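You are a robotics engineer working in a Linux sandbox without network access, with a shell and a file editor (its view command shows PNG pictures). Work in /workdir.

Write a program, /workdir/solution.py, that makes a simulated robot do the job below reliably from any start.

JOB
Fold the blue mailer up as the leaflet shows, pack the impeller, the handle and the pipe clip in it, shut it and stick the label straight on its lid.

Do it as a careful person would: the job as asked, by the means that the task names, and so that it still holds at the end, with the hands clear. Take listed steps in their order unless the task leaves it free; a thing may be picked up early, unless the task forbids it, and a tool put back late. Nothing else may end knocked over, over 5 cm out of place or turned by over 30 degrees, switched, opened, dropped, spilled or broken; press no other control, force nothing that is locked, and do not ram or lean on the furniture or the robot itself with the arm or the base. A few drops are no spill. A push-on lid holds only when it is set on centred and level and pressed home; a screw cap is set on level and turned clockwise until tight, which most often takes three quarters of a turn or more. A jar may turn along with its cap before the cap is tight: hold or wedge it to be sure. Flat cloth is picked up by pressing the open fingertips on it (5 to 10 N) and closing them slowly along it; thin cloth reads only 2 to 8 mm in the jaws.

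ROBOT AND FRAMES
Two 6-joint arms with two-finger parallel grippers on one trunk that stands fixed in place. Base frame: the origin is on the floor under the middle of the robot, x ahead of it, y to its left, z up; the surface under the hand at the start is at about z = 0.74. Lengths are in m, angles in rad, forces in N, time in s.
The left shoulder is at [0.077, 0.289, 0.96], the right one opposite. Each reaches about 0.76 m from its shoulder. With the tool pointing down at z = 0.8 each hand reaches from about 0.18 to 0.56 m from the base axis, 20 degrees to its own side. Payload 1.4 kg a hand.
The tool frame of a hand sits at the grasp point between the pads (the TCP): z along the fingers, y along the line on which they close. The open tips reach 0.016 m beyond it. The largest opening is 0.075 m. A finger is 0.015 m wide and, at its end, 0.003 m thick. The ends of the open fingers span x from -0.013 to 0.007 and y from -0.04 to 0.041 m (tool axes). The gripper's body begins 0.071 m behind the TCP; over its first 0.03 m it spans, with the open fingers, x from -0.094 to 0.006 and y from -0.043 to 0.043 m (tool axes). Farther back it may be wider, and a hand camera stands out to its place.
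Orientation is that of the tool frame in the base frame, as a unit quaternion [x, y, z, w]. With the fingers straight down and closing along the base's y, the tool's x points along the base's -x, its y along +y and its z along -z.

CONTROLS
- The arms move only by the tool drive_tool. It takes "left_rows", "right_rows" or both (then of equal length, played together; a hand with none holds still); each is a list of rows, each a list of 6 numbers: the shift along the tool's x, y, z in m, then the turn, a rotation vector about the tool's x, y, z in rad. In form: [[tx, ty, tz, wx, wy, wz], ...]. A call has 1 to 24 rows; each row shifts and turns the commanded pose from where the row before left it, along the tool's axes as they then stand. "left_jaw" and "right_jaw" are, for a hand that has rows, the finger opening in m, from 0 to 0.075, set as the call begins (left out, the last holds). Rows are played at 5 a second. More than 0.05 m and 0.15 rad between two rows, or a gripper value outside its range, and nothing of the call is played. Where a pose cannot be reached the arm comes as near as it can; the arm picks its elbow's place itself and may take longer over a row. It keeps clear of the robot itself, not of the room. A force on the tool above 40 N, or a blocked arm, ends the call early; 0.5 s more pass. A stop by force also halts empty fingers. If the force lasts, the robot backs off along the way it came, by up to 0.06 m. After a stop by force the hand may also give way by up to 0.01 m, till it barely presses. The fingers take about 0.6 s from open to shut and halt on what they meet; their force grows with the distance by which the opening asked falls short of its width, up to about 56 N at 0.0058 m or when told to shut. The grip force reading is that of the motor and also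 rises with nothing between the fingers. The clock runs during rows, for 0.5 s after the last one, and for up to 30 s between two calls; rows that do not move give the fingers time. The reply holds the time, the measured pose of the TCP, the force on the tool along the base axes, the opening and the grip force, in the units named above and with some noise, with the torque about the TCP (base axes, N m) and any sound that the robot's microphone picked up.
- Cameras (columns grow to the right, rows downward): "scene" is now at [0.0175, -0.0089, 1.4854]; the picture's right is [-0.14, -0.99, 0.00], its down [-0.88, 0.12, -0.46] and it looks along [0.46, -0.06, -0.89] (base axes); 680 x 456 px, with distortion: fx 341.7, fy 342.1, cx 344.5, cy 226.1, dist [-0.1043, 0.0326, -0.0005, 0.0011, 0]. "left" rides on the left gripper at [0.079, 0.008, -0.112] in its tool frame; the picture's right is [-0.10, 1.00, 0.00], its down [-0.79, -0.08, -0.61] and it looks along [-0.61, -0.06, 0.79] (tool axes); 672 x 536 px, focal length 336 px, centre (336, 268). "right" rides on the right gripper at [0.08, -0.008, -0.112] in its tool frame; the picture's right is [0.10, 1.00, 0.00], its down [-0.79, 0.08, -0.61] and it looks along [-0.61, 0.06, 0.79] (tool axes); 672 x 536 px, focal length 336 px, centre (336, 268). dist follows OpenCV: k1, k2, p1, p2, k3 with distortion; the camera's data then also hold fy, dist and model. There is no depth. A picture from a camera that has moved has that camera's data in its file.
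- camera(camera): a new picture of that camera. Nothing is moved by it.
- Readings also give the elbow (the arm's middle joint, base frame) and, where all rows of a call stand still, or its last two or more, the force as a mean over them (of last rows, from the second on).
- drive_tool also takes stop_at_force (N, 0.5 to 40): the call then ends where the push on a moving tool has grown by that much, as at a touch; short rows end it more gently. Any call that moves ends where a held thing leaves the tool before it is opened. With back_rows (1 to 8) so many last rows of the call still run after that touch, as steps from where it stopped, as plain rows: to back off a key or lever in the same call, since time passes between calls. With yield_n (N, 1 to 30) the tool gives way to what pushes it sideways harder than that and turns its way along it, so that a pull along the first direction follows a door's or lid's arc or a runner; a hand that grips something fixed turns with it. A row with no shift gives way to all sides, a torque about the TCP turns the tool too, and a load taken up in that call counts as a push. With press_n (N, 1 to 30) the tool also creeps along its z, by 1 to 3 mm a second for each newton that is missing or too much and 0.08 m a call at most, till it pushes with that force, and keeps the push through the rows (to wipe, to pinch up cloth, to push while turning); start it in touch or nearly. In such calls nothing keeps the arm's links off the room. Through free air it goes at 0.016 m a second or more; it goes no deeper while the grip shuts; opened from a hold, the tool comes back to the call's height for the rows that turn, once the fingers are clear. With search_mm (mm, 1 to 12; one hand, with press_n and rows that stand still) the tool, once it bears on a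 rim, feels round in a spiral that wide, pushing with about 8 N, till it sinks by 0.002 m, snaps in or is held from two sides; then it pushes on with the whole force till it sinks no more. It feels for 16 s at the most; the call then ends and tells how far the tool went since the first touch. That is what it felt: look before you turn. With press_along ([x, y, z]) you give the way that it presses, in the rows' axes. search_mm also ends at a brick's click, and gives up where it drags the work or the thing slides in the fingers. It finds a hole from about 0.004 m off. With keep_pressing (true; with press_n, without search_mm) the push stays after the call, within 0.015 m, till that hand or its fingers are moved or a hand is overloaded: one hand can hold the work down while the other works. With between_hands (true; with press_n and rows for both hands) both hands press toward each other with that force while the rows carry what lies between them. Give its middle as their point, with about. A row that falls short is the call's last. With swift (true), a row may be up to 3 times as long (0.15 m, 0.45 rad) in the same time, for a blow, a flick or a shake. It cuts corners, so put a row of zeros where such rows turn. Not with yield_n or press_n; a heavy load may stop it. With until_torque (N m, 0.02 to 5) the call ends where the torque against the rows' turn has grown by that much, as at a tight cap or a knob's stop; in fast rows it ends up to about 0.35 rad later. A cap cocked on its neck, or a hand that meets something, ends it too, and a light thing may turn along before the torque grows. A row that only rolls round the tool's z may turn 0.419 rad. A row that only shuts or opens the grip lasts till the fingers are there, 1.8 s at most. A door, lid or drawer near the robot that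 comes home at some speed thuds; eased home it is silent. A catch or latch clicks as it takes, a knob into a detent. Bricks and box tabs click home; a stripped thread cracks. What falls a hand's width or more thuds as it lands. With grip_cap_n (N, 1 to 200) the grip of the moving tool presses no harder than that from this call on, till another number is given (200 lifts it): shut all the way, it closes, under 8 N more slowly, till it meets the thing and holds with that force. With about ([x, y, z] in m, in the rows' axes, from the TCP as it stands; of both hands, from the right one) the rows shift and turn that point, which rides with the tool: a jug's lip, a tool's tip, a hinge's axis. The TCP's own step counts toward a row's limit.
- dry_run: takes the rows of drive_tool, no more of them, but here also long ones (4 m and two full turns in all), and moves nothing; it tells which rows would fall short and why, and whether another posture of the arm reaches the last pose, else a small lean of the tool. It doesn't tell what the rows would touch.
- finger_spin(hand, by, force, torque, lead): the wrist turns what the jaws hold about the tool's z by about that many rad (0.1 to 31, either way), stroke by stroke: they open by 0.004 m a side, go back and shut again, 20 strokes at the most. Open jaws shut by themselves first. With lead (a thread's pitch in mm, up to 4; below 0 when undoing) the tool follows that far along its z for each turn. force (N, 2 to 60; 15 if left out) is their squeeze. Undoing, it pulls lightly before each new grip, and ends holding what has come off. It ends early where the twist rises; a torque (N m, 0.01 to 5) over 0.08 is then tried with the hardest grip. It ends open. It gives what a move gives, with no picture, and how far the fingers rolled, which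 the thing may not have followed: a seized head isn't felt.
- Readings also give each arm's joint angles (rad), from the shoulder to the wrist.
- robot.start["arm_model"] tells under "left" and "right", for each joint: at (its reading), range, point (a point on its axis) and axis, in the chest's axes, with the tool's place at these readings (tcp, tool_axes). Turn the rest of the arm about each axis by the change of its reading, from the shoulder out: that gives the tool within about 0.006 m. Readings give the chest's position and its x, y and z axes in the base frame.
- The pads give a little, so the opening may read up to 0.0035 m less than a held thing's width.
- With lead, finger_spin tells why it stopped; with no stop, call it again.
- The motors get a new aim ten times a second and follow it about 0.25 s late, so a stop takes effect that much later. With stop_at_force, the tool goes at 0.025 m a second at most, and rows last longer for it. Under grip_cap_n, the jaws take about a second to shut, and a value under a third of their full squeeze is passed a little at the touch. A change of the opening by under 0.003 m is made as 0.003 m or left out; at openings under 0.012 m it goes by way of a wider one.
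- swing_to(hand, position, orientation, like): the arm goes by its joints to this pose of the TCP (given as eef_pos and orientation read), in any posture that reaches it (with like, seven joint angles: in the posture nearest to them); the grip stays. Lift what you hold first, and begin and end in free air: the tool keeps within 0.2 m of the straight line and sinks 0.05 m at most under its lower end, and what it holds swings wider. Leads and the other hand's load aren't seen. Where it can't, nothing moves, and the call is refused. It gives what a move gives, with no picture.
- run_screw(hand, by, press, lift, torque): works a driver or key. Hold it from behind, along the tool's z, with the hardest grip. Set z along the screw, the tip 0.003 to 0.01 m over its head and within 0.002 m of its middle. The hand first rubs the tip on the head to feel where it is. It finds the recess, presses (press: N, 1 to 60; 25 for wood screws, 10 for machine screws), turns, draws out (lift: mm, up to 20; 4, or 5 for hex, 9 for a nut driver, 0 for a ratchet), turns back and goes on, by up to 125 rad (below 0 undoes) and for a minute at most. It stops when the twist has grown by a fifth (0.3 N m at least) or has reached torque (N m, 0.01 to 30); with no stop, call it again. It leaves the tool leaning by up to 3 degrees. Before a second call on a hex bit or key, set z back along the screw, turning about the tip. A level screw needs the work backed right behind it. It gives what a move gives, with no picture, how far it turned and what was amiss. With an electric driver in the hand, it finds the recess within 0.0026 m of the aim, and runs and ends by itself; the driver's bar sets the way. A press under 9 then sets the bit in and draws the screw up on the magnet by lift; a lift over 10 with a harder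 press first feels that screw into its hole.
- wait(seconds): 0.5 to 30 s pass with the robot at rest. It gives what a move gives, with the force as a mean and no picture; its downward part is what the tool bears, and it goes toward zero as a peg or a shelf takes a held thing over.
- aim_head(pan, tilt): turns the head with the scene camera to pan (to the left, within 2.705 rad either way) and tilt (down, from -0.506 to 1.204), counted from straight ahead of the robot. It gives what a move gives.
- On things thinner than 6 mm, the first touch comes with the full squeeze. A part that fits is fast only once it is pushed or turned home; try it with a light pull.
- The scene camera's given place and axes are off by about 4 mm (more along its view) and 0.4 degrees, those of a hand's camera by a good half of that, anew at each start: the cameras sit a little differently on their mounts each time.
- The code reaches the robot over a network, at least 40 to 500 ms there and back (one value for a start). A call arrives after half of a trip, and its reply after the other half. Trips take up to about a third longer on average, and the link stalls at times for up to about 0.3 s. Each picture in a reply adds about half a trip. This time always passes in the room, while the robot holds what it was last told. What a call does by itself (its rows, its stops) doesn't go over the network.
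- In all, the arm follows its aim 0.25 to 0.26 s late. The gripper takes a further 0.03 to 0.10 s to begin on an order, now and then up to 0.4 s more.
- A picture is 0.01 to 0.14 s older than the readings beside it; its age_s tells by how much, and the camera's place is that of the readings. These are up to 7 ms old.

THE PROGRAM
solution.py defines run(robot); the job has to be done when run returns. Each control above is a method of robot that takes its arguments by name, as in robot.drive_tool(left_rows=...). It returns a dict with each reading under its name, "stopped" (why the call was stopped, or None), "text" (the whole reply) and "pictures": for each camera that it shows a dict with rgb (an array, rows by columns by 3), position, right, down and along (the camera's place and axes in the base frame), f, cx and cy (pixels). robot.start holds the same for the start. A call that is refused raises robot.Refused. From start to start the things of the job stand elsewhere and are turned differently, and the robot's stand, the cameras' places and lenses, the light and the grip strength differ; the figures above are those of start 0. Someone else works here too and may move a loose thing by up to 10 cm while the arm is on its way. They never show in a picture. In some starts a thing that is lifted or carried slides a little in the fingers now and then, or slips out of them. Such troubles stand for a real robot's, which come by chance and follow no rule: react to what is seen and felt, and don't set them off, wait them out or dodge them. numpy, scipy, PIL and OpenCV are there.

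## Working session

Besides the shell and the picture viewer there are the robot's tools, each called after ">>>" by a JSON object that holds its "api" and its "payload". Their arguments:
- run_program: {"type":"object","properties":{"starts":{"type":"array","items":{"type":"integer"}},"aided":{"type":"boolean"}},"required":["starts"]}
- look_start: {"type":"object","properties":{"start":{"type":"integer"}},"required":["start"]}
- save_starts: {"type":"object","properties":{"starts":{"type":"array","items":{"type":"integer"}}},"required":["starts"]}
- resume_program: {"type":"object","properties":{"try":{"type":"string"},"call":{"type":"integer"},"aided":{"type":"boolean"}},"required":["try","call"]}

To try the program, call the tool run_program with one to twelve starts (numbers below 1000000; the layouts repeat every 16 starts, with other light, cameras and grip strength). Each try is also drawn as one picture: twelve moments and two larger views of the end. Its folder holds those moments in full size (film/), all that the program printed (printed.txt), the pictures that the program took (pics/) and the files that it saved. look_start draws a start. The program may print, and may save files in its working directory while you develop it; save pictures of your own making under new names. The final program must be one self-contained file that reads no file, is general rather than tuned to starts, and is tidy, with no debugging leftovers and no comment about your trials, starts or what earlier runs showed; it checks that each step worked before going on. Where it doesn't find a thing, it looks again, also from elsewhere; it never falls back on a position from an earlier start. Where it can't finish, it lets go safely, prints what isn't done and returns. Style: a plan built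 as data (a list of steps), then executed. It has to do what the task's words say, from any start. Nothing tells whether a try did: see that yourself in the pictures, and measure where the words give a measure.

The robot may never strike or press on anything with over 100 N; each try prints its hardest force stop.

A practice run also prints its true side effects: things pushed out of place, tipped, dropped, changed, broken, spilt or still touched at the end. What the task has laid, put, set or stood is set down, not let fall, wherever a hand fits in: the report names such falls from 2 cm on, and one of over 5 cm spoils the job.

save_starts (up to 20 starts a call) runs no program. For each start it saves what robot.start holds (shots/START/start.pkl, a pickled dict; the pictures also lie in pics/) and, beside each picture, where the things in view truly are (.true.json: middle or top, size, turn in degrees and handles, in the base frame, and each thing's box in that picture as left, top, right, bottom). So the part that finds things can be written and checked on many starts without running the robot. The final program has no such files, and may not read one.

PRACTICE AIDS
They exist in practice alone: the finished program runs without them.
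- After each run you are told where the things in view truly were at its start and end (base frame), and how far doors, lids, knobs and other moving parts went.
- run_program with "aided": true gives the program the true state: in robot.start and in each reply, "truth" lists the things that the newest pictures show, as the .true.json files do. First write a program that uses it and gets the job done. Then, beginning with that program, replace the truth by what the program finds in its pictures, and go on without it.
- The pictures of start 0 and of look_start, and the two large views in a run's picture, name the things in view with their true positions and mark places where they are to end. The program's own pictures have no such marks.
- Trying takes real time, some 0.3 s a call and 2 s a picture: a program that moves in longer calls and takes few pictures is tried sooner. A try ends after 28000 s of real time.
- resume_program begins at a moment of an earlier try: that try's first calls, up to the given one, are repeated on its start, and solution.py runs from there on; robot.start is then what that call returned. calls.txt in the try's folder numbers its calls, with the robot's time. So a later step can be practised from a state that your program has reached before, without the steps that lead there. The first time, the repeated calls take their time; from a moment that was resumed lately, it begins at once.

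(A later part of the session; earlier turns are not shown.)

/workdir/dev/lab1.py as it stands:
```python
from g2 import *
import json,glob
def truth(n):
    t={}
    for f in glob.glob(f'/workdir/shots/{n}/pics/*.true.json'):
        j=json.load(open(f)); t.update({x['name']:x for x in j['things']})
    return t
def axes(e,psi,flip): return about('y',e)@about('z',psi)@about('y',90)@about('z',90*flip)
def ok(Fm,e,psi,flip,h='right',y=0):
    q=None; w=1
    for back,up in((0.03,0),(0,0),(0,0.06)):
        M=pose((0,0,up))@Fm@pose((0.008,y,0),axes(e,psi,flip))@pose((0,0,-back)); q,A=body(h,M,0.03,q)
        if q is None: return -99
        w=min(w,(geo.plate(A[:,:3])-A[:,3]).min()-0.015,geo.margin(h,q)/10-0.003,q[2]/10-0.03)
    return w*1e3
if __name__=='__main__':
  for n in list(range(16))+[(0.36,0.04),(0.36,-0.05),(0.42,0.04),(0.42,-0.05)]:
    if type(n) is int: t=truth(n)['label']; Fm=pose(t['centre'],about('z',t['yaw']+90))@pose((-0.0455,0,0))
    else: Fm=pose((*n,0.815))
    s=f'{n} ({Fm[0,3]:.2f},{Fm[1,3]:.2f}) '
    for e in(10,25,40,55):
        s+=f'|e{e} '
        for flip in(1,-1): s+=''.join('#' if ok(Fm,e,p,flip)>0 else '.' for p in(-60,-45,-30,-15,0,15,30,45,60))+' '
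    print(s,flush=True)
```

```bash
cd /workdir/src; cat f_fold.py
```

```text
# ---------------------------------------------------------------- folding

UP = np.array([0, 0, 1.0])
ELASTIC, KEPT = 13, 0.63
YIELD = {"front": 0.14, "back": 0.14, "lid": 0.13, "tuck": 0.12}


def settles(top):
    """The angle that a crease keeps after it was held at top degrees."""
    return max(0, KEPT * (top - ELASTIC))


def raised(target, mm):
    return pose(UP * mm * MM) @ target


def beside(rig, hand, target, x, y, z):
    """The target shifted along the mailer's axes, by mm, with y counted toward the hand's own side."""
    return pose(rig.along(x, SIGN[hand] * y, z) * MM) @ target


def park(rig, hand):
    rig.move(hand, pose((0.28, SIGN[hand] * 0.36, 0.97), aim(hand)), step=40, swing=8)


def hold(rig, hand, x, y, attitude, force=24, z=3):
    """Press the card to the table."""
    def place(over):
        return rig.spot(hand, x, y, z + over, *attitude)

    rig.move(hand, [place(125 - z), place(42)], jaw=0)
    rig.look(hand)
    rig.move(hand, place(7), settle=2)
    rig.move(hand, place(0), step=3, force=-4 * UP)
    rig.move(hand, place(0), force=-force * UP)
    rig.mailer.shaken(1.5, 0.5)
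    rig.show("hold", hand)


def let_go(rig, hand, rise=100):
    here = rig.arms[hand].goal
    rig.move(hand, here, force=-4 * UP)
    rig.move(hand, raised(here, 12), step=4)
    rig.move(hand, raised(here, rise))
    rig.mailer.shaken(2, 0.7)


class Arc:
    """The way of a fingertip round a crease: x, y on the flat blank, off mm outside the card."""

    def __init__(self, rig, hand, name, x, y, off, attitude):
        self.rig, self.hand, self.name, self.attitude = rig, hand, name, attitude
        self.local = np.array([x, y, -off]) * MM
        panel = PANELS[name]
        self.out = np.cross(UP, panel.axis)
        self.radius = (self.local - panel.point) @ self.out
        self.bias = np.zeros(3)

    def place(self, degrees, beyond=0):
        point = carry(self.rig.mailer.posed(self.name, degrees), self.local + self.out * beyond * MM)
        axes = aim(self.hand, *self.attitude(degrees)) if callable(self.attitude) else self.attitude
        return pose(point + self.bias, self.rig.mailer.frame[:3, :3] @ axes)

    def push(self, degrees, inward=0):
        axes = self.rig.mailer.posed(self.name, degrees)[:3, :3]
        torque = YIELD.get(self.name, 0.045) * np.clip(degrees / ELASTIC, 0, 1)
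        return axes @ (UP * torque / self.radius - self.out * inward)

    def polar(self):
        """How far the fingertip is beyond its place (mm), and the crease's angle that it stands for."""
        tip = carry(inverse(self.rig.mailer.posed(self.name, 0)), self.rig.arms[self.hand].tip[:3, 3] - self.bias)
        tip -= PANELS[self.name].point
        angle = (np.arctan2(tip[2], tip @ self.out) - np.arctan2(self.local[2], self.radius)) / DEG
        return (np.hypot(tip[2], tip @ self.out) - np.hypot(self.local[2], self.radius)) / MM, (angle + 90) % 360 - 90

    def follow(self, start, top, inward=0, stride=22):
        """Push the panel round to top degrees, making up for the arm's give on the way."""
        shift, aimed, now = np.zeros(3), start, start
        for _ in range(int((top - start) / stride) + 7):
            angles = np.linspace(aimed, min(top, now + np.clip(0.6 * (top - now), 5, stride)), 5)[1:]
            aimed = angles[-1]
            self.rig.move(self.hand, [pose(shift) @ self.place(a) for a in angles], step=6,
                          force=[self.push(a, inward) for a in angles])
            miss = (self.place(aimed) - self.rig.arms[self.hand].tip)[:3, 3]
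            if inward:
                radial = self.rig.mailer.posed(self.name, aimed)[:3, :3] @ self.out
                miss -= radial * (miss @ radial)
            shift = np.clip(shift + 0.7 * miss, -0.025, 0.025)
            beyond, now = self.polar()
            self.rig.mailer.expect(self.name, now, 8)
            if VERBOSE: self.rig.call('camera',camera=self.hand); self.rig.show(f"   arc {aimed:.0f} now {now:.0f} b{beyond:.0f}", self.hand)
            if now > top - 1.5 or beyond < -12:
                break
        self.rig.show(f"  arc {aimed:.0f} now {now:.0f} b{beyond:.0f} shift{shift*1e3}", self.hand)
        return now

    def back_to(self, start, end):
        angles = np.linspace(start, end, 2 + int(abs(start - end) / 8))[1:]
        self.rig.mailer.expect(self.name, max(end, settles(start)), 8)
        self.rig.move(self.hand, [self.place(a) for a in angles], step=10)


VERBOSE = 0


def prise_wing(rig, hand, press=7):
    """Lift a lid wing by pressing on its edge, so that it stays a little off the table."""
    wing = hand + " wing"
    arc = Arc(rig, hand, wing, 192, SIGN[hand] * 135.7, 0, aim(hand, 0, 18))
    for top in (21, 25, 30, 35):
        rig.move(hand, [raised(arc.place(0, 10), 70), raised(arc.place(0, 10), 20)], jaw=0, settle=1)
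        rig.look(hand)
        rig.move(hand, raised(arc.place(0, 7), 5), settle=2)
        rig.move(hand, raised(arc.place(0, 7), -1), step=2, force=-2 * UP)
        ramp = np.linspace(0.15, 1, 7)
        rig.move(hand, [raised(arc.place(0, 7 - 9 * k), -1) for k in ramp],
                 force=[arc.push(0, press * k) - 2 * UP for k in ramp])
        arc.bias = (rig.arms[hand].tip - arc.place(0))[:3, 3] + UP * 1.5 * MM
        rig.show("edge", hand)
        reached = arc.follow(0, top, press, 12)
        arc.bias = np.zeros(3)
        rig.wait(2)
        rig.move(hand, [arc.place(reached - 3, 16), scoop(rig, hand, 186, 152, 28, 66)], step=7, jaw=0)
        rig.mailer.shaken(2, 1)
        kept = rig.measure(wing, 8, -2, 30, hand, "scene")
        if kept is not None and kept > 5.5:
            return
    raise Trouble("the lid's wing doesn't come off the table")


def scoop(rig, hand, x, y, z, side):
    """The pose that has the tip of the open hand's lower pad at this place."""
    return rig.spot(hand, x, y, z, 0, 18, side) @ pose((0, -SIGN[hand] * 37.5 * MM, 0))


def lift_back(rig, hand):
    """Slide the lower finger under the wing and the lid, and lift them till the back wall keeps an angle."""
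    s = SIGN[hand]
    rig.move(hand, scoop(rig, hand, 186, 152, 22, 66), jaw=75, settle=1)
    rig.look(hand)
    rig.move(hand, scoop(rig, hand, 186, 146, 7, 66), settle=2)
    rig.move(hand, [scoop(rig, hand, 186, y, z, 66) for y, z in ((144, 2), (120, 2))], step=4, force=-1.5 * UP)
    rig.call("camera", camera=hand); rig.show("in", hand)
    rig.move(hand, [scoop(rig, hand, 186, y, z, 67) for y, z in ((105, 6), (85, 8), (64, 9))], step=5,
             force=[rig.along(0, -s * f, 0.5) for f in (0.5, 1, 1.5)])
    rig.call("camera", camera=hand); rig.show("root", hand)
    angles = np.array([10, 20, 32, 44, 54])
    arc = [scoop(rig, hand, 56.5 + 130 * cos(a), 64, 130 * sin(a), min(84, 67 + a)) for a in angles]
    rig.move(hand, arc, step=6, force=[rig.along(-sin(a), -s * 0.5, cos(a)) * min(1.3, a / 12) for a in angles])
    rig.call("camera", camera=hand); rig.show("up", hand)
    rig.wait(3)
    rig.move(hand, [arc[2], scoop(rig, hand, 182, 70, 28, 76), scoop(rig, hand, 182, 165, 28, 72)], step=10)
    rig.mailer.shaken(3, 1.5)
    rig.mailer.expect("lid", 2, 3)
    rig.mailer.expect(hand + " wing", 8, 4)
    kept = rig.measure("back", 21, 0, 45, "scene", hand)
    if kept is None or kept < 12:
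        raise Trouble("the back wall doesn't come off the table")


def behind_lid(rig, hand, lean):
    """Put the fingertips behind the tuck flap, from the side. Returns their way round the back crease."""
    def attitude(a):
        return np.interp(a, [90, 140], [0, 12]), np.interp(a, [90, 140], [lean, 8]), np.interp(a, [90, 140], [72, 52])

    arc = Arc(rig, hand, "back", 258, SIGN[hand] * 58, 15, attitude)
    start = rig.mailer.angle("back") - 2
    rig.move(hand, [beside(rig, hand, arc.place(start), -20, 110, 30), beside(rig, hand, arc.place(start), 0, 36, 16)],
             jaw=0, settle=1)
    rig.look(hand)
    rig.move(hand, arc.place(start), step=10, settle=1)
    return arc, start


def leave_lid(rig, hand, arc, reached):
    """Let the back wall spring back, and see where it stays."""
    arc.back_to(reached, 72)
    rig.move(hand, [beside(rig, hand, arc.place(72), 0, 75, 30), rig.spot(hand, 30, 230, 190, 0, 10, 40)])
    rig.mailer.expect("lid", 1, 3)
    return rig.measure("back", 86, 60, 102, "scene", hand)


def raise_back(rig, hand):
    """Push the back wall upright by the tuck flap, lay it over the base and press its crease."""
    other, s = OTHER[hand], SIGN[hand]
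    arc, start = behind_lid(rig, hand, 15)
    arc.back_to(arc.follow(start, 92, stride=25), 40)
    let_go(rig, other, 50)
    hold(rig, other, 20, 148, (0, 4, 25), force=18)
    arc.follow(40, 142, stride=25)
    way = [Arc(rig, hand, "back", x, s * y, off, aim(hand, *posture)) for x, y, off, posture in
           ((225, 52, 10, (25, 8, 40)), (185, 46, 6, (45, 10, 25)), (150, 42, 4, (65, 12, 10)), (112, 40, 3, (75, 12, 0)))]
    root = way[-1]
    rig.move(hand, [part.place(a) for part, a in zip(way, (140, 137, 135, 133))], step=10,
             force=[part.push(135) for part in way])
    press = 3
    for _ in range(7):
        rig.move(hand, root.place(147), step=3, force=press * root.push(147) * root.radius / YIELD["back"], rest=8)
        rig.show(f"press {press:.1f} polar {root.polar()[1]:.1f}", hand)
        press = np.clip(press + 0.3 * (148 - root.polar()[1]), 2, 12)
    rig.move(hand, [part.place(125) for part in (*way[::-1], arc)], step=12)
    for side in HANDS:
        rig.mailer.expect(side + " back ear", -8, 5)
    leave_lid(rig, hand, arc, 125)
    let_go(rig, other, 110)


def flatten_wing(rig, hand):
    """Pinch the wing and the lid together, so that the wing clears the side wall later on."""
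    def place(out):
        grip = pose(np.array([190, SIGN[hand] * (68 + out), out / 12]) * MM, about("y", 90) @ aim(hand, 90, 55))
        return rig.mailer.poses["lid"] @ grip

    rig.move(hand, [raised(place(110), 30), place(85)], jaw=50, settle=1)
    rig.look(hand)
    rig.move(hand, place(0), step=12, settle=1)
    rig.move(hand, place(0), jaw=0, rest=8)
    rig.call("camera", camera=hand); rig.show("pinched", hand)
    rig.move(hand, place(0), jaw=40, rest=3)
    rig.move(hand, [place(85), raised(place(120), 30)], step=15)
    rig.mailer.shaken(2, 1)
    rig.mailer.expect("back", rig.mailer.angle("back"), 4)
    rig.measure(hand + " wing", 4, -8, 20, hand, "scene")


def right_back(rig, hand):
    """Undo the lean that the back wall has taken."""
    arc, start = behind_lid(rig, hand, 25)
    leave_lid(rig, hand, arc, arc.follow(start, 103))


def grip_place(hand, y, radius, lean):
    """The fingertips' pose on the flat front wall, for a grip from its free edge."""
    return pose(np.array([-56.5 - radius, SIGN[hand] * y, 0]) * MM, about("y", -90) @ aim(hand, 90, lean))


def swing_front(rig, hand, grip, start, end, press=3):
    """Turn the gripped front wall about its crease, the table bearing the base."""
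    angles = np.linspace(start, end, 2 + int(abs(end - start) / 8))[1:]
    rig.move(hand, [rig.mailer.posed("front", a) @ grip for a in angles], force=-press * UP, step=10)
    rig.mailer.expect("front", end, 3)


def raise_front(rig, hand):
    """Rock the blank back by its lid, take the front wall out of the air and fold it on the table."""
    other, back = OTHER[hand], rig.mailer.angle("back")
    lid = Arc(rig, other, "back", 222, SIGN[other] * 10, -5, lambda a: (35, 45, -20))
    grip = grip_place(hand, 45, 36, 32)
    fork = pose(rig.along(-12, 0, 15) * MM) @ rig.mailer.posed("front", 58) @ grip
    rig.move(other, [raised(lid.place(back + 24), 10), lid.place(back + 7)], settle=1)
    rig.move(hand, [pose(rig.along(-32, -SIGN[other] * 20, 50) * MM) @ fork, pose(rig.along(-32, 0, 12) * MM) @ fork], jaw=56, settle=1)
    rig.look(hand)
    rig.move(other, [lid.place(back - a, -a / 4) for a in (0, 10, 20, 30, 40)], step=7)
    rig.call("camera", camera=hand); rig.show("tipped", other)
    rig.move(hand, fork, step=8, settle=1)
    rig.call("camera", camera=hand); rig.show("fork", hand)
    rig.move(hand, fork, jaw=18)
    rig.move(other, [lid.place(back - a) for a in (30, 15, 0, -12)], step=12)
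    rig.move(hand, fork, jaw=0, rest=4)
    rig.call("camera", camera=hand); rig.show("shut", hand)
    rig.move(other, rig.spot(other, 40, 210, 200, 0, 10, 30))
    rig.move(hand, rig.mailer.posed("front", 58) @ grip, force=-3 * UP, step=5)
    rig.call("camera", camera=hand); rig.show("down", hand)
    swing_front(rig, hand, grip, 58, 102)
    rig.wait(5)
    rig.call("camera", camera="scene"); rig.show("over", hand)
    swing_front(rig, hand, grip, 102, 60, 1)
    rig.move(hand, rig.arms[hand].goal, jaw=30, rest=3)
    rig.mailer.shaken(10, 4)
    rig.mailer.expect("back", back - 16, 6)
    rig.measure("front", 55, 35, 80, "scene", hand)


def hold_front(rig, hand, y=25, lean=35):
    """Take the front wall by its faces and hold it upright on the table."""
    grip, start = grip_place(hand, y, 38, lean), max(58, rig.mailer.angle("front"))

    def place(back):
        return rig.mailer.posed("front", start) @ grip @ pose((0, 0, -back * MM))

    rig.move(hand, place(55), jaw=40, settle=1)
    rig.look(hand)
    rig.move(hand, place(0), step=10, settle=1)
    rig.move(hand, place(0), jaw=0, rest=4)
    swing_front(rig, hand, grip, start, 85, 4)
    bear_down(rig, hand, 10)
    rig.mailer.shaken(4, 2)
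    rig.mailer.expect("front", 85, 3)
    rig.look(hand)
    rig.look("scene")
    rig.mailer.ride(hand)
    rig.show("held", hand)


def survey(rig, hand):
    """Take the hand's camera over its side of the box."""
    rig.move(hand, rig.spot(hand, -8, 100, 135, 90, 12, -10))


def fold_ear(rig, hand, wall):
    """Swing an ear into the box and on, until it rests along the side."""
    def attitude(b):
        if wall == "front":
            return np.interp(b, [0, 30], [75, 90]), 50, np.interp(b, [0, 30, 125, 150], [-12, 0, 0, 8])
        return np.interp(b, [30, 100], [0, -25]), np.interp(b, [30, 100], [7, 0]), np.interp(b, [30, 100], [54, 62])

    arc = Arc(rig, hand, f"{hand} {wall} ear", -92 if wall == "front" else 76, SIGN[hand] * 122, 6, attitude)
    top, kept = 148, rig.mailer.angle(arc.name)
    rig.mailer.expect(arc.name, kept, 4)
    for _ in range(3):
        start = min(40, kept - 24)
        rig.move(hand, [beside(rig, hand, arc.place(start), 0, 48, up) for up in (80, 15)], jaw=0, settle=1)
        rig.look(hand)
        rig.move(hand, arc.place(start), step=10, settle=1)
        reached = arc.follow(start, top)
        rig.wait(6)
        arc.back_to(reached, 60)
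        rig.move(hand, [raised(arc.place(55, 30), 10), raised(arc.place(55, 55), 60)])
        survey(rig, hand)
        rig.mailer.shaken(2, 1)
        rig.mailer.expect("back", rig.mailer.angle("back"), 8)
        kept = rig.measure(arc.name, settles(reached), -12, 110, hand, "scene")
        if kept is None:
            kept = settles(reached)
        if kept > 80:
            return
        top = min(160, reached + 8)
    raise Trouble(f"the {arc.name} springs back to {kept:.0f} degrees")


def bear_down(rig, hand, force):
    rig.move(hand, rig.arms[hand].goal, force=-force * UP)


def astride(rig, hand, y, z, jaw, side):
    """The pose that has the outer of the two fingertips at y, z beside the box."""
    place = rig.spot(hand, np.interp(z, [20, 55], [23, -4]), y, z, 0, np.interp(z, [20, 55], [46, 36]), side)
    return place @ pose((0, -SIGN[hand] * jaw / 2 * MM, 0))


def wipe_wall(rig, hand, stations):
    """With the outer finger backing the outer wall, wipe the inner wall down and against it."""
    shift, arm = np.zeros(3), rig.arms[hand]
    for z, jaw, side, inward in stations:
        target = astride(rig, hand, 91, z, jaw, side)
        rig.move(hand, pose(shift) @ target, step=4, swing=4, force=rig.along(0, -SIGN[hand] * inward, -inward), jaw=jaw)
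        miss = (target - arm.tip)[:3, 3]
        shift = np.clip(shift + 0.6 * (miss - rig.along(0, 1, 0) * (miss @ rig.along(0, 1, 0))), -0.02, 0.02)
        rig.call("camera", camera=hand); rig.show(f"stroke {z} {jaw} {shift*1e3}", hand)


def leave_wall(rig, hand):
    rig.move(hand, astride(rig, hand, 104, 36, 50, 5), jaw=50, step=6)
    rig.move(hand, [astride(rig, hand, y, z, 75, side) for y, z, side in ((115, 56, 25), (145, 56, 50), (185, 90, 55))],
             jaw=75, step=12)
    rig.call("camera", camera=hand); rig.show(f"left", hand)


def curl_wall(rig, hand, edge, roll):
    """Raise a side's outer wall and roll its inner wall over the ears."""
    s, other, inner = SIGN[hand], OTHER[hand], hand + " inner"
    held, frame = rig.arms[other].goal, rig.mailer.frame

    def rolled(degrees):
        return frame @ pivot(np.array([0, -s * edge * MM, 0]), (s * degrees * DEG, 0, 0)) @ inverse(frame) @ held

    def finger(total, jaw, lean, side):
        """The pose that has the inner finger on the inner wall, at total degrees from flat."""
        curl = max(0, total - 90) / 2
        point = carry(rig.mailer.posed(inner, curl, curl, min(90, total)), np.array([-4, s * 203, -3]) * MM)
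        axes = rig.mailer.frame[:3, :3] @ aim(hand, 0, lean, side)
        return pose(point + axes[:, 1] * s * (jaw / 2 + 2) * MM, axes)

    rig.move(hand, rig.spot(hand, 0, 250, 50, 0, 15, 64), jaw=0, settle=1)
    rig.look(hand)
    bear_down(rig, other, 3)
    rig.mailer.ride(None)
    grip = rig.arms[other].q
    rig.move(other, [rolled(roll * k / 3) for k in (1, 2, 3)], force=-2 * UP, swing=3)
    rig.move(hand, rig.spot(hand, 0, 185, 46, 0, 15, 64), step=12)
    rig.move(other, [rolled(roll * k / 3) for k in (2, 1, 0)], force=-4 * UP, swing=3)
    rig.mailer.holder, rig.mailer.held_at = other, grip
    bear_down(rig, other, 8)
    rig.mailer.shaken(3, 1)
    rig.move(hand, [finger(a, 0, lean, side) for a, lean, side in ((35, 15, 64), (50, 20, 64), (70, 30, 60), (88, 36, 55))],
             step=9, force=rig.along(0, -s * 0.7, 0.5))
    rig.call("camera", camera=hand); rig.show("up", hand)
    rig.move(hand, finger(100, 60, 36, 52), jaw=60, step=10)
    rig.move(hand, [finger(130, 60, 36, 45), finger(158, 60, 36, 36)], step=6, force=rig.along(0, -s * 1.5, -1))


WIPE = ((57, 48, 26, 4), (56, 38, 14, 4), (50, 34, 2, 4), (40, 32, 0, 3.5), (28, 30, 0, 3), (20, 30, 0, 2.5), (19, 30, 0, 2))


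def lock_wall(rig, hand):
    """Pinch the inner wall to the outer one, and ease the pinch while the palm presses the ridge home."""
    arm = rig.arms[hand]
    clicks = rig.clicks
    for down in (20, 27, 33):
        rig.move(hand, arm.tip, jaw=0, grip_cap_n=32, force=rig.along(0, -SIGN[hand], 1), rest=9)
        rig.call("camera", camera=hand); rig.show(f"close", hand)
        seat = raised(arm.tip, -6)
        rig.move(hand, [seat] * 3, force=[-down * k * UP for k in (0.3, 0.7, 1)], contact=PALM, rest=4)
        rig.show(f"press {down}", hand)
        rig.move(hand, seat, force=-down * UP, contact=PALM, jaw=13, grip_cap_n=200, rest=5)
        rig.call("camera", camera=hand); rig.show(f"eased", hand)
        rig.move(hand, raised(seat, 8), jaw=20)
        if rig.clicks >= clicks + 2:
            break
    else:
        leave_wall(rig, hand)
        raise Trouble(f"the tabs of the {hand} wall didn't click")
    for name, degrees in (("outer", 90), ("top", 90), ("inner", 90), ("front ear", 90), ("back ear", 90)):
        rig.mailer.expect(f"{hand} {name}", degrees, 1)
    for name in ("front", "back"):
        rig.mailer.expect(name, 88.5, 1.5)


def hold_wall(rig, hand):
    """Hold the box by the locked side wall that the fingers are astride."""
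    rig.mailer.ride(None)
    rig.move(hand, raised(rig.arms[hand].tip, 5), jaw=7, rest=5)
    bear_down(rig, hand, 4)
    rig.mailer.ride(hand)
    rig.show("wall held", hand)


def let_wall_go(rig, hand):
    if rig.mailer.holder == hand:
        rig.mailer.ride(None)
    here = rig.arms[hand].tip
    rig.move(hand, here, jaw=32, rest=3)
    rig.move(hand, [beside(rig, hand, here, -30, 0, 62), beside(rig, hand, here, -50, 110, 120)], step=15)
    rig.mailer.shaken(4, 2)


def let_front_go(rig, hand):
    here = rig.arms[hand].goal
    rig.move(hand, here, jaw=30, rest=3)
    rig.move(hand, [here @ pose((0, 0, -0.06)), rig.spot(hand, -20, 170, 150, 80, 15, -10)])
    rig.mailer.shaken(4, 2)
    rig.mailer.expect("front", 86, 3)
    rig.look(hand)
    rig.look("scene")


def carry_box(rig, hand, x, y, yaw=0):
    """Slide the held box to a place on the table."""
    for _ in range(2):
        change = pose((x, y, TABLE), about("z", yaw)) @ inverse(rig.mailer.frame)
        rig.move(hand, raised(change @ rig.arms[hand].goal, 2), step=10, swing=4, loaded=True)
        rig.move(hand, raised(rig.arms[hand].goal, -2), force=-8 * UP, loaded=True)
        rig.mailer.shaken(3, 1.5)
        rig.look("scene")
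        rig.show("carried", hand)
        if np.hypot(*(rig.mailer.x[:2] - (x, y))) < 0.012 and abs(rig.mailer.x[2] / DEG - yaw) < 4:
            return
```

```bash
cd /workdir/src; cat h_shut.py; for f in x/x4.py x/x5.py x/x6.py x/x7.py x/x8.py x/l1.py; do echo "## $f"; cat $f; done
```

```text
# ---------------------------------------------------------------- shutting

def grip_wall(rig, hand):
    """Hold the box by the front end of a side wall."""
    def place(up):
        return rig.spot(hand, -25 - up / 4, 85, 49 + up, 0, 42)

    arm = rig.arms[hand]
    rig.move(hand, [beside(rig, hand, place(90), 0, 40, 0), place(50)], jaw=36, settle=1)
    rig.look(hand)
    rig.move(hand, [place(30), place(0)], step=10, settle=2)
    rig.move(hand, place(0), jaw=7, rest=5)
    rig.show("wall gripped", hand)
    if arm.jaw < 8 * MM or arm.squeeze < 10:
        raise Trouble(f"the {hand} hand has missed the side wall")
    bear_down(rig, hand, 6)
    rig.mailer.shaken(2, 1)
    rig.look(hand)
    rig.mailer.ride(hand)


def fold_tuck(rig, hand):
    """Swing the tuck flap level in a pinch, then push it on toward the lid with the upper finger."""
    s = SIGN[hand]
    grip = pose(np.array([270, s * 48, 0]) * MM, about("y", 90) @ aim(hand, 90, 55))

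    def place(tuck, lid, back=0):
        return rig.mailer.posed("tuck", tuck, lid) @ grip @ pose((0, 0, -back * MM))

    def now(back):
        return place(rig.mailer.angle("tuck"), rig.mailer.angle("lid"), back)

    rig.move(hand, [now(110), now(55)], jaw=40, settle=1)
    rig.look(hand)
    rig.move(hand, now(0), step=10, settle=1)
    rig.move(hand, now(0), jaw=0, rest=5)
    rig.move(hand, [place(a, -a / 20) for a in range(10, 93, 9)], force=-UP, swing=5)
    rig.call("camera", camera=hand); rig.show("level", hand)
    rig.mailer.expect("lid", 0, 4)
    arc = Arc(rig, hand, "tuck", 272, s * 48, 3, (inverse(rig.mailer.frame) @ rig.arms[hand].goal)[:3, :3])
    arc.bias = -UP * 20 * MM
    rig.move(hand, arc.place(100), jaw=40, step=6, force=arc.push(100))
    rig.call("camera", camera=hand); rig.show("open", hand)
    reached = arc.follow(100, 120, stride=16)
    rig.wait(3)
    arc.back_to(reached, 55)
    rig.move(hand, arc.place(55) @ pose((0, 0, -0.07)))
    rig.move(hand, rig.spot(hand, 0, 170, 200, 45, 20, 20))
    rig.mailer.expect("lid", 0, 6)
    rig.measure("tuck", settles(reached), 20, 115, hand, "scene")


def fold_wing(rig, hand):
    """Swing a lid wing under the tuck flap, until it rests square to the lid."""
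    def attitude(b):
        return np.interp(b, [30, 110], [0, -25]), np.interp(b, [30, 110], [14, 0]), 66

    arc = Arc(rig, hand, hand + " wing", 184, SIGN[hand] * 119, 6, attitude)
    top, kept = 154, rig.mailer.angle(arc.name)
    for _ in range(3):
        start = min(60, kept - 18)
        rig.move(hand, [beside(rig, hand, arc.place(start), 0, out, up) for out, up in ((70, 40), (48, 12))], jaw=0, settle=1)
        rig.look(hand)
        rig.move(hand, arc.place(start), step=10, settle=1)
        reached = arc.follow(start, top)
        rig.wait(6)
        arc.back_to(reached, 65)
        rig.move(hand, [arc.place(50, 30), rig.spot(hand, -10, 125, 215, 90, 5, -15)])
        rig.mailer.shaken(2, 1)
        rig.mailer.expect("lid", rig.mailer.angle("lid"), 5)
        kept = rig.measure(arc.name, settles(reached), -12, 110, hand, "scene")
        if kept is None:
            kept = settles(reached)
        if kept > 88.5:
            return
        top = min(168, reached + (92 - kept) / 0.8)
    raise Trouble(f"the {arc.name} springs back to {kept:.0f} degrees")


def roof(rig, hand, lid, tuck, reach, pitch):
    """The fingertips' places, one reach mm down the tuck flap and the other behind the lid."""
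    near = carry(rig.mailer.posed("tuck", tuck, lid), np.array([234.3 + reach, 0, -1.5]) * MM)
    across, face = rig.along(cos(pitch), 0, sin(pitch)), rig.mailer.posed("lid", lid)
    return near, near + across * ((face[:3, 3] - near) @ face[:3, 2] - 1.5 * MM) / (across @ face[:3, 2])


def shut_lid(rig, hand):
    """With a finger on the lid and one on the tuck flap, lead the flap in behind the front wall."""
    arm, shift = rig.arms[hand], np.zeros(3)

    def place(tip, pitch, beside):
        return pose(tip + rig.along(cos(pitch), 0, sin(pitch)) * beside * MM,
                    rig.mailer.frame[:3, :3] @ aim(hand, 90, 8, -pitch))

    def lead(target, jaw, force):
        rig.move(hand, pose(shift) @ target, step=5, swing=4, jaw=jaw, force=-force * UP)
        shift[:] = np.clip(shift + 0.6 * (target - arm.tip)[:3, 3], -0.012, 0.012)

    def start():
        return place(roof(rig, hand, rig.mailer.angle("lid"), rig.mailer.angle("tuck"), 42, 0)[0], 0, 29)

    rig.move(hand, [beside(rig, hand, start(), 0, 60, 50), raised(start(), 35)], jaw=56, settle=1)
    rig.look(hand)
    rig.move(hand, raised(start(), 8), settle=1)
    for lid, tuck, reach, pitch in ((6, 70, 42, 0), (14, 85, 43, 0), (22, 98, 43, 0), (30, 110, 43, 0), (40, 118, 43, 8),
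                                    (50, 120, 43, 16), (58, 119, 41, 22), (66, 116, 36, 27)):
        near, far = roof(rig, hand, lid, tuck, reach, pitch)
        jaw = 56 if tuck < 95 else np.linalg.norm(far - near) / MM
        lead(place(near, pitch, jaw / 2), jaw, 2)
        rig.call("camera", camera=hand); rig.show(f"roof {lid} {tuck} {jaw:.0f} {shift*1e3}", hand)
    spot = carry(inverse(rig.mailer.posed("lid", lid)), far)
    for lid, pitch, wider in ((71, 10, 0), (77, 5, 14), (84, 5, 22), (91, 5, 22), (94, 5, 22)):
        lead(place(carry(rig.mailer.posed("lid", lid), spot), pitch, -(jaw + wider) / 2), jaw + wider, 3)
        rig.call("camera", camera=hand); rig.show(f"down {lid} {shift*1e3}", hand)
    rig.wait(8)
    rig.move(hand, [raised(arm.tip, 20), raised(arm.tip, 90)], step=8)
    rig.mailer.expect("tuck", 90, 4)
    rig.measure("lid", 86, 20, 95, hand, "scene")
## x/x4.py
DEV=[(init,),(slide,0.33,0.02,0),(hold,'right',140,10,(60,30,0)),(prise_wing,'left'),(let_go,'right',40),(hold,'right',22,22,(90,12,-34),20),(lift_back,'left'),(raise_back,'left'),(slide,0.42,0.075,0,((-15,125),(-15,-125))),(raise_front,'right'),(hold_front,'right'),(fold_ear,'left','back'),(fold_ear,'left','front'),(right_back,'left'),(curl_wall,'left'),(wipe_wall,'left',WIPE),(lock_wall,'left'),(stop,)]
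## x/x5.py
def trial(rig,hand,name,x,y,att,push,opp,top):
    arc=Arc(rig,hand,name,x,y,0,lambda a:att); o=OTHER[hand]
    out=rig.mailer.frame[:3,:3]@arc.out
    def pl(a,b=0,up=0): return raised(arc.place(a,b),up)
    def st():
        rig.call('camera',camera=hand); w=rig.where(hand); f=rig.arms[hand].force; return f"({w[0]:.0f},{w[1]:.0f},{w[2]:.1f} F{f@out:.0f} a{rig.fresh.get(name)})"
    rig.move(hand,[pl(0,10,40),pl(0,10,20)],jaw=0,settle=1); rig.call('camera',camera='scene'); rig.reseed(True); rig.look('scene'); rig.look(hand)
    rig.move(o,rig.arms[o].goal,force=out*opp-24*UP)
    rig.move(hand,pl(0,7,5),settle=2)
    rig.move(hand,pl(0,7,-1),step=2,force=-2*UP); s=st()
    ramp=np.linspace(0.15,1,7)
    rig.move(hand,[pl(0,7-9*k,-1) for k in ramp],force=[arc.push(0,push*k)-2*UP for k in ramp]); s+=st()
    arc.bias=(rig.arms[hand].tip-pl(0))[:3,3]*(1,1,0)
    for t in top:
        rig.move(hand,[pl(t)],step=2,force=[arc.push(t,push)]); s+=st()
        if rig.where(hand)[0]>-95: break
    m=rig.truth['blue mailer']; print('T',att,push,opp,s,m['centre'][:2],m['yaw']+90)
    arc.bias*=0; rig.move(hand,[pl(15,12),pl(0,12,15)],step=5); rig.mailer.shaken(2,1)
def trials(rig):
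    for att,push,opp in(((88,14,0),3,2),((88,14,0),4.5,3),((88,14,8),4.5,3),((88,14,-8),4.5,3)):
        trial(rig,'left','front',-124,48,att,push,opp,(-2,2,6,10,15))
    trial(rig,'left','front',-124,48,(88,14,0),5,3,(-2,2,6,10,15,21,28,36,45,55))
DEV=[(init,)]*7+[(trials,),(stop,)]
## x/x6.py
def carry_box(rig,hand,dx,dy):
    g=rig.arms[hand].goal; t0=rig.arms[hand].tip
    rig.move(hand,pose((dx*MM,dy*MM,0))@g,step=8,force=-2*UP,settle=1)
    rig.move(hand,rig.arms[hand].goal,force=-4*UP)
    rig.mailer.x[:2]+=(rig.arms[hand].tip-t0)[:2,3]; rig.mailer.shaken(4,2); rig.look(hand); rig.look('scene'); rig.show('carried',hand)
def t3(rig,hand):
    wipe_wall(rig,hand,((57, 48, 26, 4), (56, 38, 14, 4), (50, 34, 2, 4), (40, 32, 0, 3.5), (28, 30, 0, 3), (20, 30, 0, 2.5), (19, 30, 0, 2)))
def t3b(rig,hand):
    for cap in (24,32):
        try: rig.move(hand, rig.arms[hand].tip, jaw=0, grip_cap_n=cap, force=rig.along(0, -SIGN[hand], 1), rest=9)
        except Slipped: pass
        rig.call("camera", camera=hand); rig.show(f"close {cap}", hand)
        if rig.arms[hand].jaw<0.012: break
    for down in (3,10,16,22):
        try: rig.move(hand, raised(rig.arms[hand].tip,-2), jaw=0, grip_cap_n=4, force=-down * UP, rest=5)
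        except Slipped: pass
        rig.call("camera", camera=hand); rig.show(f"drag {down}", hand)
def t4(rig,hand):
    rig.move(hand, rig.arms[hand].tip, grip_cap_n=200, jaw=30)
    leave_wall(rig, hand)
def t5(rig,hand):
    for n,a in (('right outer',90),('right top',70),('right inner',109),('back',85),('right front ear',90),('right back ear',90)): rig.mailer.expect(n,a,2)
    P=lambda z: rig.spot(hand,0,83,z,90,20,-15)
    rig.move(hand,[P(150),P(105)],jaw=0,settle=1); rig.look(hand)
    rig.move(hand,P(78),settle=2)
    for f in (4,10,16,22):
        rig.move(hand,P(72),force=-f*UP)
        rig.call("camera", camera=hand); rig.show(f"press {f}", hand)
    print(rig.call('wait',seconds=1.0)['text'])
    rig.move(hand,P(72),force=-2*UP); rig.move(hand,P(120))
    rig.call("camera", camera=hand); rig.show(f"off", hand)
    rig.move(hand,rig.spot(hand,0,170,170,0,10,20))
    g=rig.arms['left'].goal
    rig.move('left',g,jaw=30,rest=3); rig.move('left',g@pose((0,0,-0.06)))
    rig.move('left',rig.spot('left',0,-20,90,90,10,0),jaw=60)
    rig.call("camera", camera='left'); rig.show(f"free", hand)
def away(rig,h): rig.move(h,rig.spot(h,-60,150,170,45,20,0)); rig.move(h,rig.spot(h,-20,220,190,0,10,20))
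DEV=[(stop,)]*6+[(away,'right'),(hold_front,'left',38),(carry_box,'left',0,62),(fold_ear,'right','back'),(carry_box,'left',10,28),(fold_ear,'right','front'),(right_back,'right'),(curl_wall,'right'),(t3,'right'),(t3b,'right'),(t4,'right'),(stop,)]
## x/x7.py
def fix(rig):
    for n in ('front','back'): rig.mailer.expect(n,88.5,1)
    for h in HANDS:
        a=rig.arms[h]; rig.rebase(h); print((a.sent-a.q)*1e3); park(rig,h); print((a.sent-a.q)*1e3,a.way)
    rig.mailer.shaken(6,2); lk(rig)
def lk(rig): rig.look('scene'); rig.show('scene')
def away(rig,h): park(rig,h)
DEV=[(stop,)]*29+[(fix,),(grip_wall,'left'),(fold_tuck,'right'),(fold_wing,'right'),(let_wall_go,'left'),(grip_wall,'right'),(fold_wing,'left'),(let_wall_go,'right'),(away,'right'),(shut_lid,'left'),(away,'left'),(lk,),(stop,)]
## x/x8.py
_c=DevRig.call
def call(s,control,**a):
    r=_c(s,control,**a)
    if 'left_ft_torque' in r and control!='camera':
        h='left'; arm=s.arms[h]; J=arm.jacobian(arm.q)[1]; tau=-J.T@np.r_[r[h+'_force'],r[h+'_ft_torque']]
        print(s.n,{k:v for k,v in a.items() if 'rows' not in k},'cmd-q',((arm.sent-arm.q)*1e3).round(),'tau/K',(tau/STIFFNESS*1e3).round(),[l[:150] for l in r['text'].split('\n') if not l.startswith(('left_','right_','chest','head','t:','taken'))])
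    return r
DevRig.call=call
def tst(rig):
    park(rig,'left')
    rig.move('left',rig.spot('left',-40,85,120,0,42))
    a=rig.arms['left']; m=a.chain(a.sent)[0]
    print(rig.call('swing_to',hand='left',position=m[:3,3].tolist(),orientation=Rotation.from_matrix(m[:3,:3]).as_quat().tolist())['text'][:0])
    park(rig,'left')
DEV=[(stop,)]*27+[(carry_box,'left',0.40,0.06),(let_wall_go,'left'),(tst,),(stop,)]
## x/l1.py
def ax(e,psi,flip): return about('y',e)@about('z',psi)@about('y',90)@about('z',90*flip)
def snap(rig,tag):
    rig.call('camera',camera='left'); rig.call('camera',camera='right'); t=rig.truth['label']; a=rig.arms['right']
    print(tag,rig.n,'tip',a.tip[:3,3]*1e3,'F',a.force,f'j{a.jaw*1e3:.1f}/{a.squeeze}',{k:v for k,v in t.items() if k not in('name','box')})
E0=62
def lab(rig):
    h='right'; rig.move(h,pose((0.36,-0.16,0.87),aim(h,45,15))); rig.look(h)
    t=rig.truth['label']; L=pose(t['centre'],about('z',t['yaw']+90))@pose((-0.0455,0,0)); rig.L=L
    G=L@pose((0.012,0,-0.002),ax(E0,0,-1))
    rig.move(h,[raised(G,120),G@pose((0,0,-0.05))],jaw=44,settle=1)
    rig.move('left',[pose((0.36,0.1,0.95),aim('left',60,15)),pose((0.39,-0.17,0.86),aim('left',100,35))],jaw=75); snap(rig,'pre')
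    rig.move(h,G,step=8,settle=2); snap(rig,'at')
    rig.move(h,G,jaw=0,rest=6); snap(rig,'shut')
    for s in(15,35,60,90):
        rig.move(h,L@pose((0.012+s*MM*(1-cos(E0)),0,s*MM*sin(E0)),ax(E0,0,-1)),step=6,loaded=True); snap(rig,f'peel {s}')
    rig.move(h,raised(rig.arms[h].goal,40)); snap(rig,'free')
def lay(rig):
    h='right'; rig.move('left',[pose((0.36,0.1,0.95),aim('left',60,15)),rig.spot('left',165,150,50,90,45)])
    def P(x,z): return rig.at(x,-30,z,ax(E0,0,-1))
    rig.move(h,P(170,120),loaded=True); snap(rig,'over')
    for x,z in((170,70),(160,50),(150,30),(142,14)):
        rig.move(h,P(x,z),step=6,loaded=True,settle=1); snap(rig,f'lay {z}')
    rig.move(h,P(142,18),jaw=14,rest=4); snap(rig,'open')
    for k in(10,25,50):
        rig.move(h,P(142-k,18),step=4); snap(rig,f'back {k}')
DEV=[(init,),(lab,),(lay,),(stop,)]
```

```bash
cd /workdir; ls runs | tail -5; ls runs/079_start12 runs/079_start12/pics; cat runs/079_start12/printed.txt | cut -c1-400 | head -40; cat dev/lab2.py; cat dev/vis1.py; cat dev/lay.py
```

```text
075_start11
076_start11
077_start11
078_start11
079_start12
runs/079_start12:
calls.txt
ck0.pkl
ck1.pkl
ck2.pkl
ck3.pkl
film
film.png
look003.pkl
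look005.pkl
pics
printed.txt
solution.py

runs/079_start12/pics:
000_left.json
000_left.png
000_right.json
000_right.png
000_scene.json
000_scene.png
003_scene.json
003_scene.png
005_right.json
005_right.png
012_left.json
012_left.png
013_right.json
013_right.png
018_left.json
018_left.png
019_right.json
019_right.png
021_left.json
021_left.png
022_right.json
022_right.png
025_left.json
025_left.png
026_right.json
026_right.png
028_left.json
028_left.png
029_right.json
029_right.png
032_left.json
032_left.png
033_right.json
033_right.png
035_left.json
035_left.png
036_right.json
036_right.png
038_left.json
038_left.png
039_right.json
039_right.png
045_left.json
045_left.png
046_right.json
046_right.png
050_left.json
050_left.png
051_right.json
051_right.png
055_left.json
055_left.png
056_right.json
056_right.png
058_left.json
058_left.png
059_right.json
059_right.png
063_left.json
063_left.png
064_right.json
064_right.png
066_left.json
066_left.png
067_right.json
067_right.png
070_left.json
070_left.png
071_right.json
071_right.png
073_left.json
073_left.png
074_right.json
074_right.png
077_left.json
077_left.png
078_right.json
078_right.png
== 0 init @0 t=0.0
== 1 lab @3 t=4.8
  look5 right 208/237 d [-2.8  6.4  8.7]
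pre 11 tip [ 365.5 -365.   858.1] F [-0.6 -0.2 -1.5] j44.0/0.0 {'centre': [0.42, -0.373, 0.815], 'size': [0.1, 0.091, 0.0], 'yaw': -98.0, 'tilt': 0, 'foot_top_z': [0.814, 0.816]}
at 16 tip [ 385.8 -366.5  812.3] F [ 0.4 -0.1  2. ] j44.0/0.1 {'centre': [0.42, -0.373, 0.815], 'size': [0.1, 0.091, 0.0], 'yaw': -98.0, 'tilt': 0, 'foot_top_z': [0.814, 0.816]}
shut 19 tip [ 384.2 -367.7  815.1] F [-4.1  0.6  8.7] j0.0/41.4 {'centre': [0.42, -0.373, 0.815], 'size': [0.1, 0.091, 0.0], 'yaw': -98.0, 'tilt': 0, 'foot_top_z': [0.813, 0.816]}
peel 15 22 tip [ 394.6 -369.3  828.2] F [ 0.   1.8 -2.8] j0.0/41.4 {'centre': [0.42, -0.373, 0.815], 'size': [0.1, 0.091, 0.0], 'yaw': -98.0, 'tilt': 0, 'foot_top_z': [0.814, 0.816]}
peel 35 25 tip [ 405.1 -371.4  845.2] F [ 0.2  0.3 -3.4] j0.0/41.5 {'centre': [0.42, -0.373, 0.815], 'size': [0.1, 0.091, 0.0], 'yaw': -98.0, 'tilt': 0, 'foot_top_z': [0.814, 0.816]}
peel 60 28 tip [ 419.  -373.4  867.9] F [ 1.   0.9 -2. ] j0.0/41.4 {'centre': [0.42, -0.373, 0.815], 'size': [0.1, 0.091, 0.0], 'yaw': -98.0, 'tilt': 0, 'foot_top_z': [0.814, 0.816]}
peel 90 31 tip [ 433.7 -374.5  893.5] F [-3.1  1.2 -0.9] j0.0/40.9 {'centre': [0.42, -0.373, 0.815], 'size': [0.1, 0.091, 0.0], 'yaw': -98.0, 'tilt': 0, 'foot_top_z': [0.814, 0.816]}
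free 34 tip [ 437.  -375.4  935.9] F [ 0.3 -0.1 -1.5] j0.0/41.3 {'centre': [0.42, -0.373, 0.815], 'size': [0.1, 0.091, 0.0], 'yaw': -98.0, 'tilt': 0, 'foot_top_z': [0.814, 0.816]}
== 2 lay @34 t=40.9
over 39 tip [411.1 -50.6 860.7] F [-3.3 -4.3  1.7] j0.0/40.7 {'centre': [0.42, -0.373, 0.815], 'size': [0.1, 0.091, 0.0], 'yaw': -98.0, 'tilt': 0, 'foot_top_z': [0.814, 0.816]}
lay 70 43 tip [411.8 -56.6 809. ] F [-1.2 -0.6  0.5] j0.0/41.4 {'centre': [0.42, -0.373, 0.815], 'size': [0.1, 0.091, 0.0], 'yaw': -98.0, 'tilt': 0, 'foot_top_z': [0.814, 0.816]}
lay 50 47 tip [406.2 -51.9 790.2] F [-2.8 -4.   1.1] j0.0/41.4 {'centre': [0.42, -0.373, 0.815], 'size': [0.1, 0.091, 0.0], 'yaw': -98.0, 'tilt': 0, 'foot_top_z': [0.814, 0.816]}
lay 30 50 tip [396.8 -46.8 769.4] F [-0.4 -0.8  1.2] j0.0/41.9 {'centre': [0.42, -0.373, 0.815], 'size': [0.1, 0.091, 0.0], 'yaw': -98.0, 'tilt': 0, 'foot_top_z': [0.814, 0.816]}
lay 14 54 tip [390.5 -43.7 755.5] F [2.  3.6 1.1] j0.0/41.6 {'centre': [0.42, -0.373, 0.815], 'size': [0.1, 0.091, 0.0], 'yaw': -98.0, 'tilt': 0, 'foot_top_z': [0.814, 0.816]}
open 57 tip [392.4 -44.3 760.4] F [-0.1 -1.5 -0.9] j14.1/0.0 {'centre': [0.42, -0.373, 0.815], 'size': [0.1, 0.091, 0.0], 'yaw': -98.0, 'tilt': 0, 'foot_top_z': [0.814, 0.816]}
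back 10 60 tip [383.5 -44.8 760. ] F [ 2.4  1.8 -0.4] j13.9/0.1 {'centre': [0.42, -0.373, 0.815], 'size': [0.1, 0.091, 0.0], 'yaw': -98.0, 'tilt': 0, 'foot_top_z': [0.814, 0.816]}
back 25 63 tip [370.  -38.7 760.1] F [ 3.2  2.3 -0.8] j13.9/0.0 {'centre': [0.42, -0.373, 0.815], 'size': [0.1, 0.091, 0.0], 'yaw': -98.0, 'tilt': 0, 'foot_top_z': [0.814, 0.816]}
back 50 66 tip [349.8 -29.2 760. ] F [ 3.5  1.2 -1. ] j13.9/0.2 {'centre': [0.42, -0.373, 0.815], 'size': [0.1, 0.091, 0.0], 'yaw': -98.0, 'tilt': 0, 'foot_top_z': [0.814, 0.816]}
== 3 stop @66 t=75.4
from lab1 import *
def ok2(Fm,e,psi,flip,h,y,feeder=True):
    q=None; w=1
    for back,up in((0,0),(0.03,0),(0,0.06)):
        M=pose((0,0,up))@Fm@pose((0.010,y,0),axes(e,psi,flip))@pose((0,0,-back)); q,A=body(h,M,0.024,q)
        if q is None: return '.'
        if min((geo.plate(A[:,:3])-A[:,3]).min()-0.013,geo.margin(h,q)/10-0.003,q[2]/10-0.03)<0: return ','
        if feeder:
            L=S.carry(S.inverse(Fm),A[:,:3]); d=np.maximum(np.maximum(0.023-L[:,0],np.abs(L[:,1])-0.06),L[:,2])-A[:,3]
            if d.min()<0.002: return 'f'
        if (A[:,2]-A[:,3]).min()<0.75: return 't'
    return '#'
PS=range(-105,106,15)
if __name__=='__main__':
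  for n in (2,11,8,4):
    t=truth(n)['label']; Fm=pose(t['centre'],about('z',t['yaw']+90))@pose((-0.0455,0,0))
    for h,y in (('left',0.036),('left',0),('right',0),('right',0.036),('right',-0.036)):
      s=f'{n:2} {h[0]} {y:6} '
      for e in(5,25,45,65):
        s+=f'|e{e} '
        for flip in(1,-1): s+=''.join(ok2(Fm,e,p,flip,h,y) for p in PS)+' '
      print(s,flush=True)
import sys,pickle,time,numpy as np; sys.path[:0]=['/workdir','/workdir/dev']; import solution as S; from lay import layout
np.set_printoptions(precision=0,suppress=True)
class R:
    def __init__(s,n): s.start=pickle.load(open(f'/workdir/shots/{n}/start.pkl','rb'))
for n in range(16):
    r=R(n); rig=S.Rig(r); t=layout(n); v=S.View('scene',r.start['pictures']['scene']); rig.mailer.prepare(v); o=f'{n:2}'; t0=time.time()
    for th in [*S.make_parts().values(),S.make_label()]:
        th.least=0; lab=th.name=='label'; th.search(v,(0.42,-0.35) if lab else (0.42,0.27),(0.28,0.3)); T=t[th.name]; P=S.pose(T['centre'],S.about('z',T['yaw']+90*lab))@S.pose((-0.0455*lab,0,0))
        d=S.inverse(P)@th.pose; vis=1-v.covered(v.project(S.carry(P,th.shapes[-1][0]))).mean()
        o+=f" | {th.name[:3]} {th.score:.2f} v{vis:.1f} {d[:2,3]*1e3} {S.turn_of(d)[2]/S.DEG:.0f}"
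    print(o,f'{time.time()-t0:.1f}s')
import json,glob,numpy as np,cv2
def layout(n):
    t={}
    for f in glob.glob(f'/workdir/shots/{n}/pics/*.true.json'):
        j=json.load(open(f)); t.update({x['name']:x for x in(j if isinstance(j,list) else j['things'])})
    return t
def rectc(c,size,yaw):
    a=np.radians(yaw); R=np.array([[np.cos(a),-np.sin(a)],[np.sin(a),np.cos(a)]])
    return np.array(c[:2])+np.array([(-1,-1),(1,-1),(1,1),(-1,1)])*np.array(size[:2])/2@R.T
def feeder(t):
    l=t['label']; a=np.radians(l['yaw']+90); c=np.array(l['centre'][:2])+0.0375*np.array([np.cos(a),np.sin(a)])
    return c,l['yaw']+90
if __name__=='__main__':
    import sys; sys.path.insert(0,'/workdir'); import solution as S
    g=[]
    for n in range(16):
        t=layout(n); c,y=feeder(t); F=rectc(c,(0.12,0.118),y); print(n,np.round(c*1e3),y,'edge',round(F[:,1].max()*1e3),'at x',round(F[F[:,1].argmax(),0]*1e3),[ (k,t[k]['size']) for k in ('label','label feeder','impeller','handle','pipe clip') if n==11])
        im=np.full((260,400,3),255,np.uint8); f=lambda P:np.int32(np.c_[200-np.array(P)[:,1]*340,290-np.array(P)[:,0]*340])
        for v in np.arange(-0.5,0.8,0.1): cv2.polylines(im,[f([(v,-1),(v,1)]),f([(-1,v),(1,v)])],False,(225,225,225) if abs(v-0.4)>0.01 and abs(v)>0.01 else (150,150,150))
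        cv2.fillPoly(im,[f(F)],(60,60,60))
        for k,col in(('label',(200,200,200)),('impeller',(0,120,255)),('handle',(0,220,220)),('pipe clip',(160,160,160))): cv2.fillPoly(im,[f(rectc(t[k]['centre'],t[k]['size'],t[k]['yaw']))],col)
        m=t['blue mailer']; Fm=S.pose((*m['centre'][:2],0),S.about('z',m['yaw']+90))
        for p in S.PANELS.values(): cv2.polylines(im,[f(S.carry(Fm,p.corners))],True,(200,80,0))
        cv2.putText(im,str(n),(3,15),0,0.5,(0,0,0)); g.append(im)
    cv2.imwrite('/tmp/m.png',np.vstack([np.hstack(g[i:i+4]) for i in range(0,16,4)]))
```

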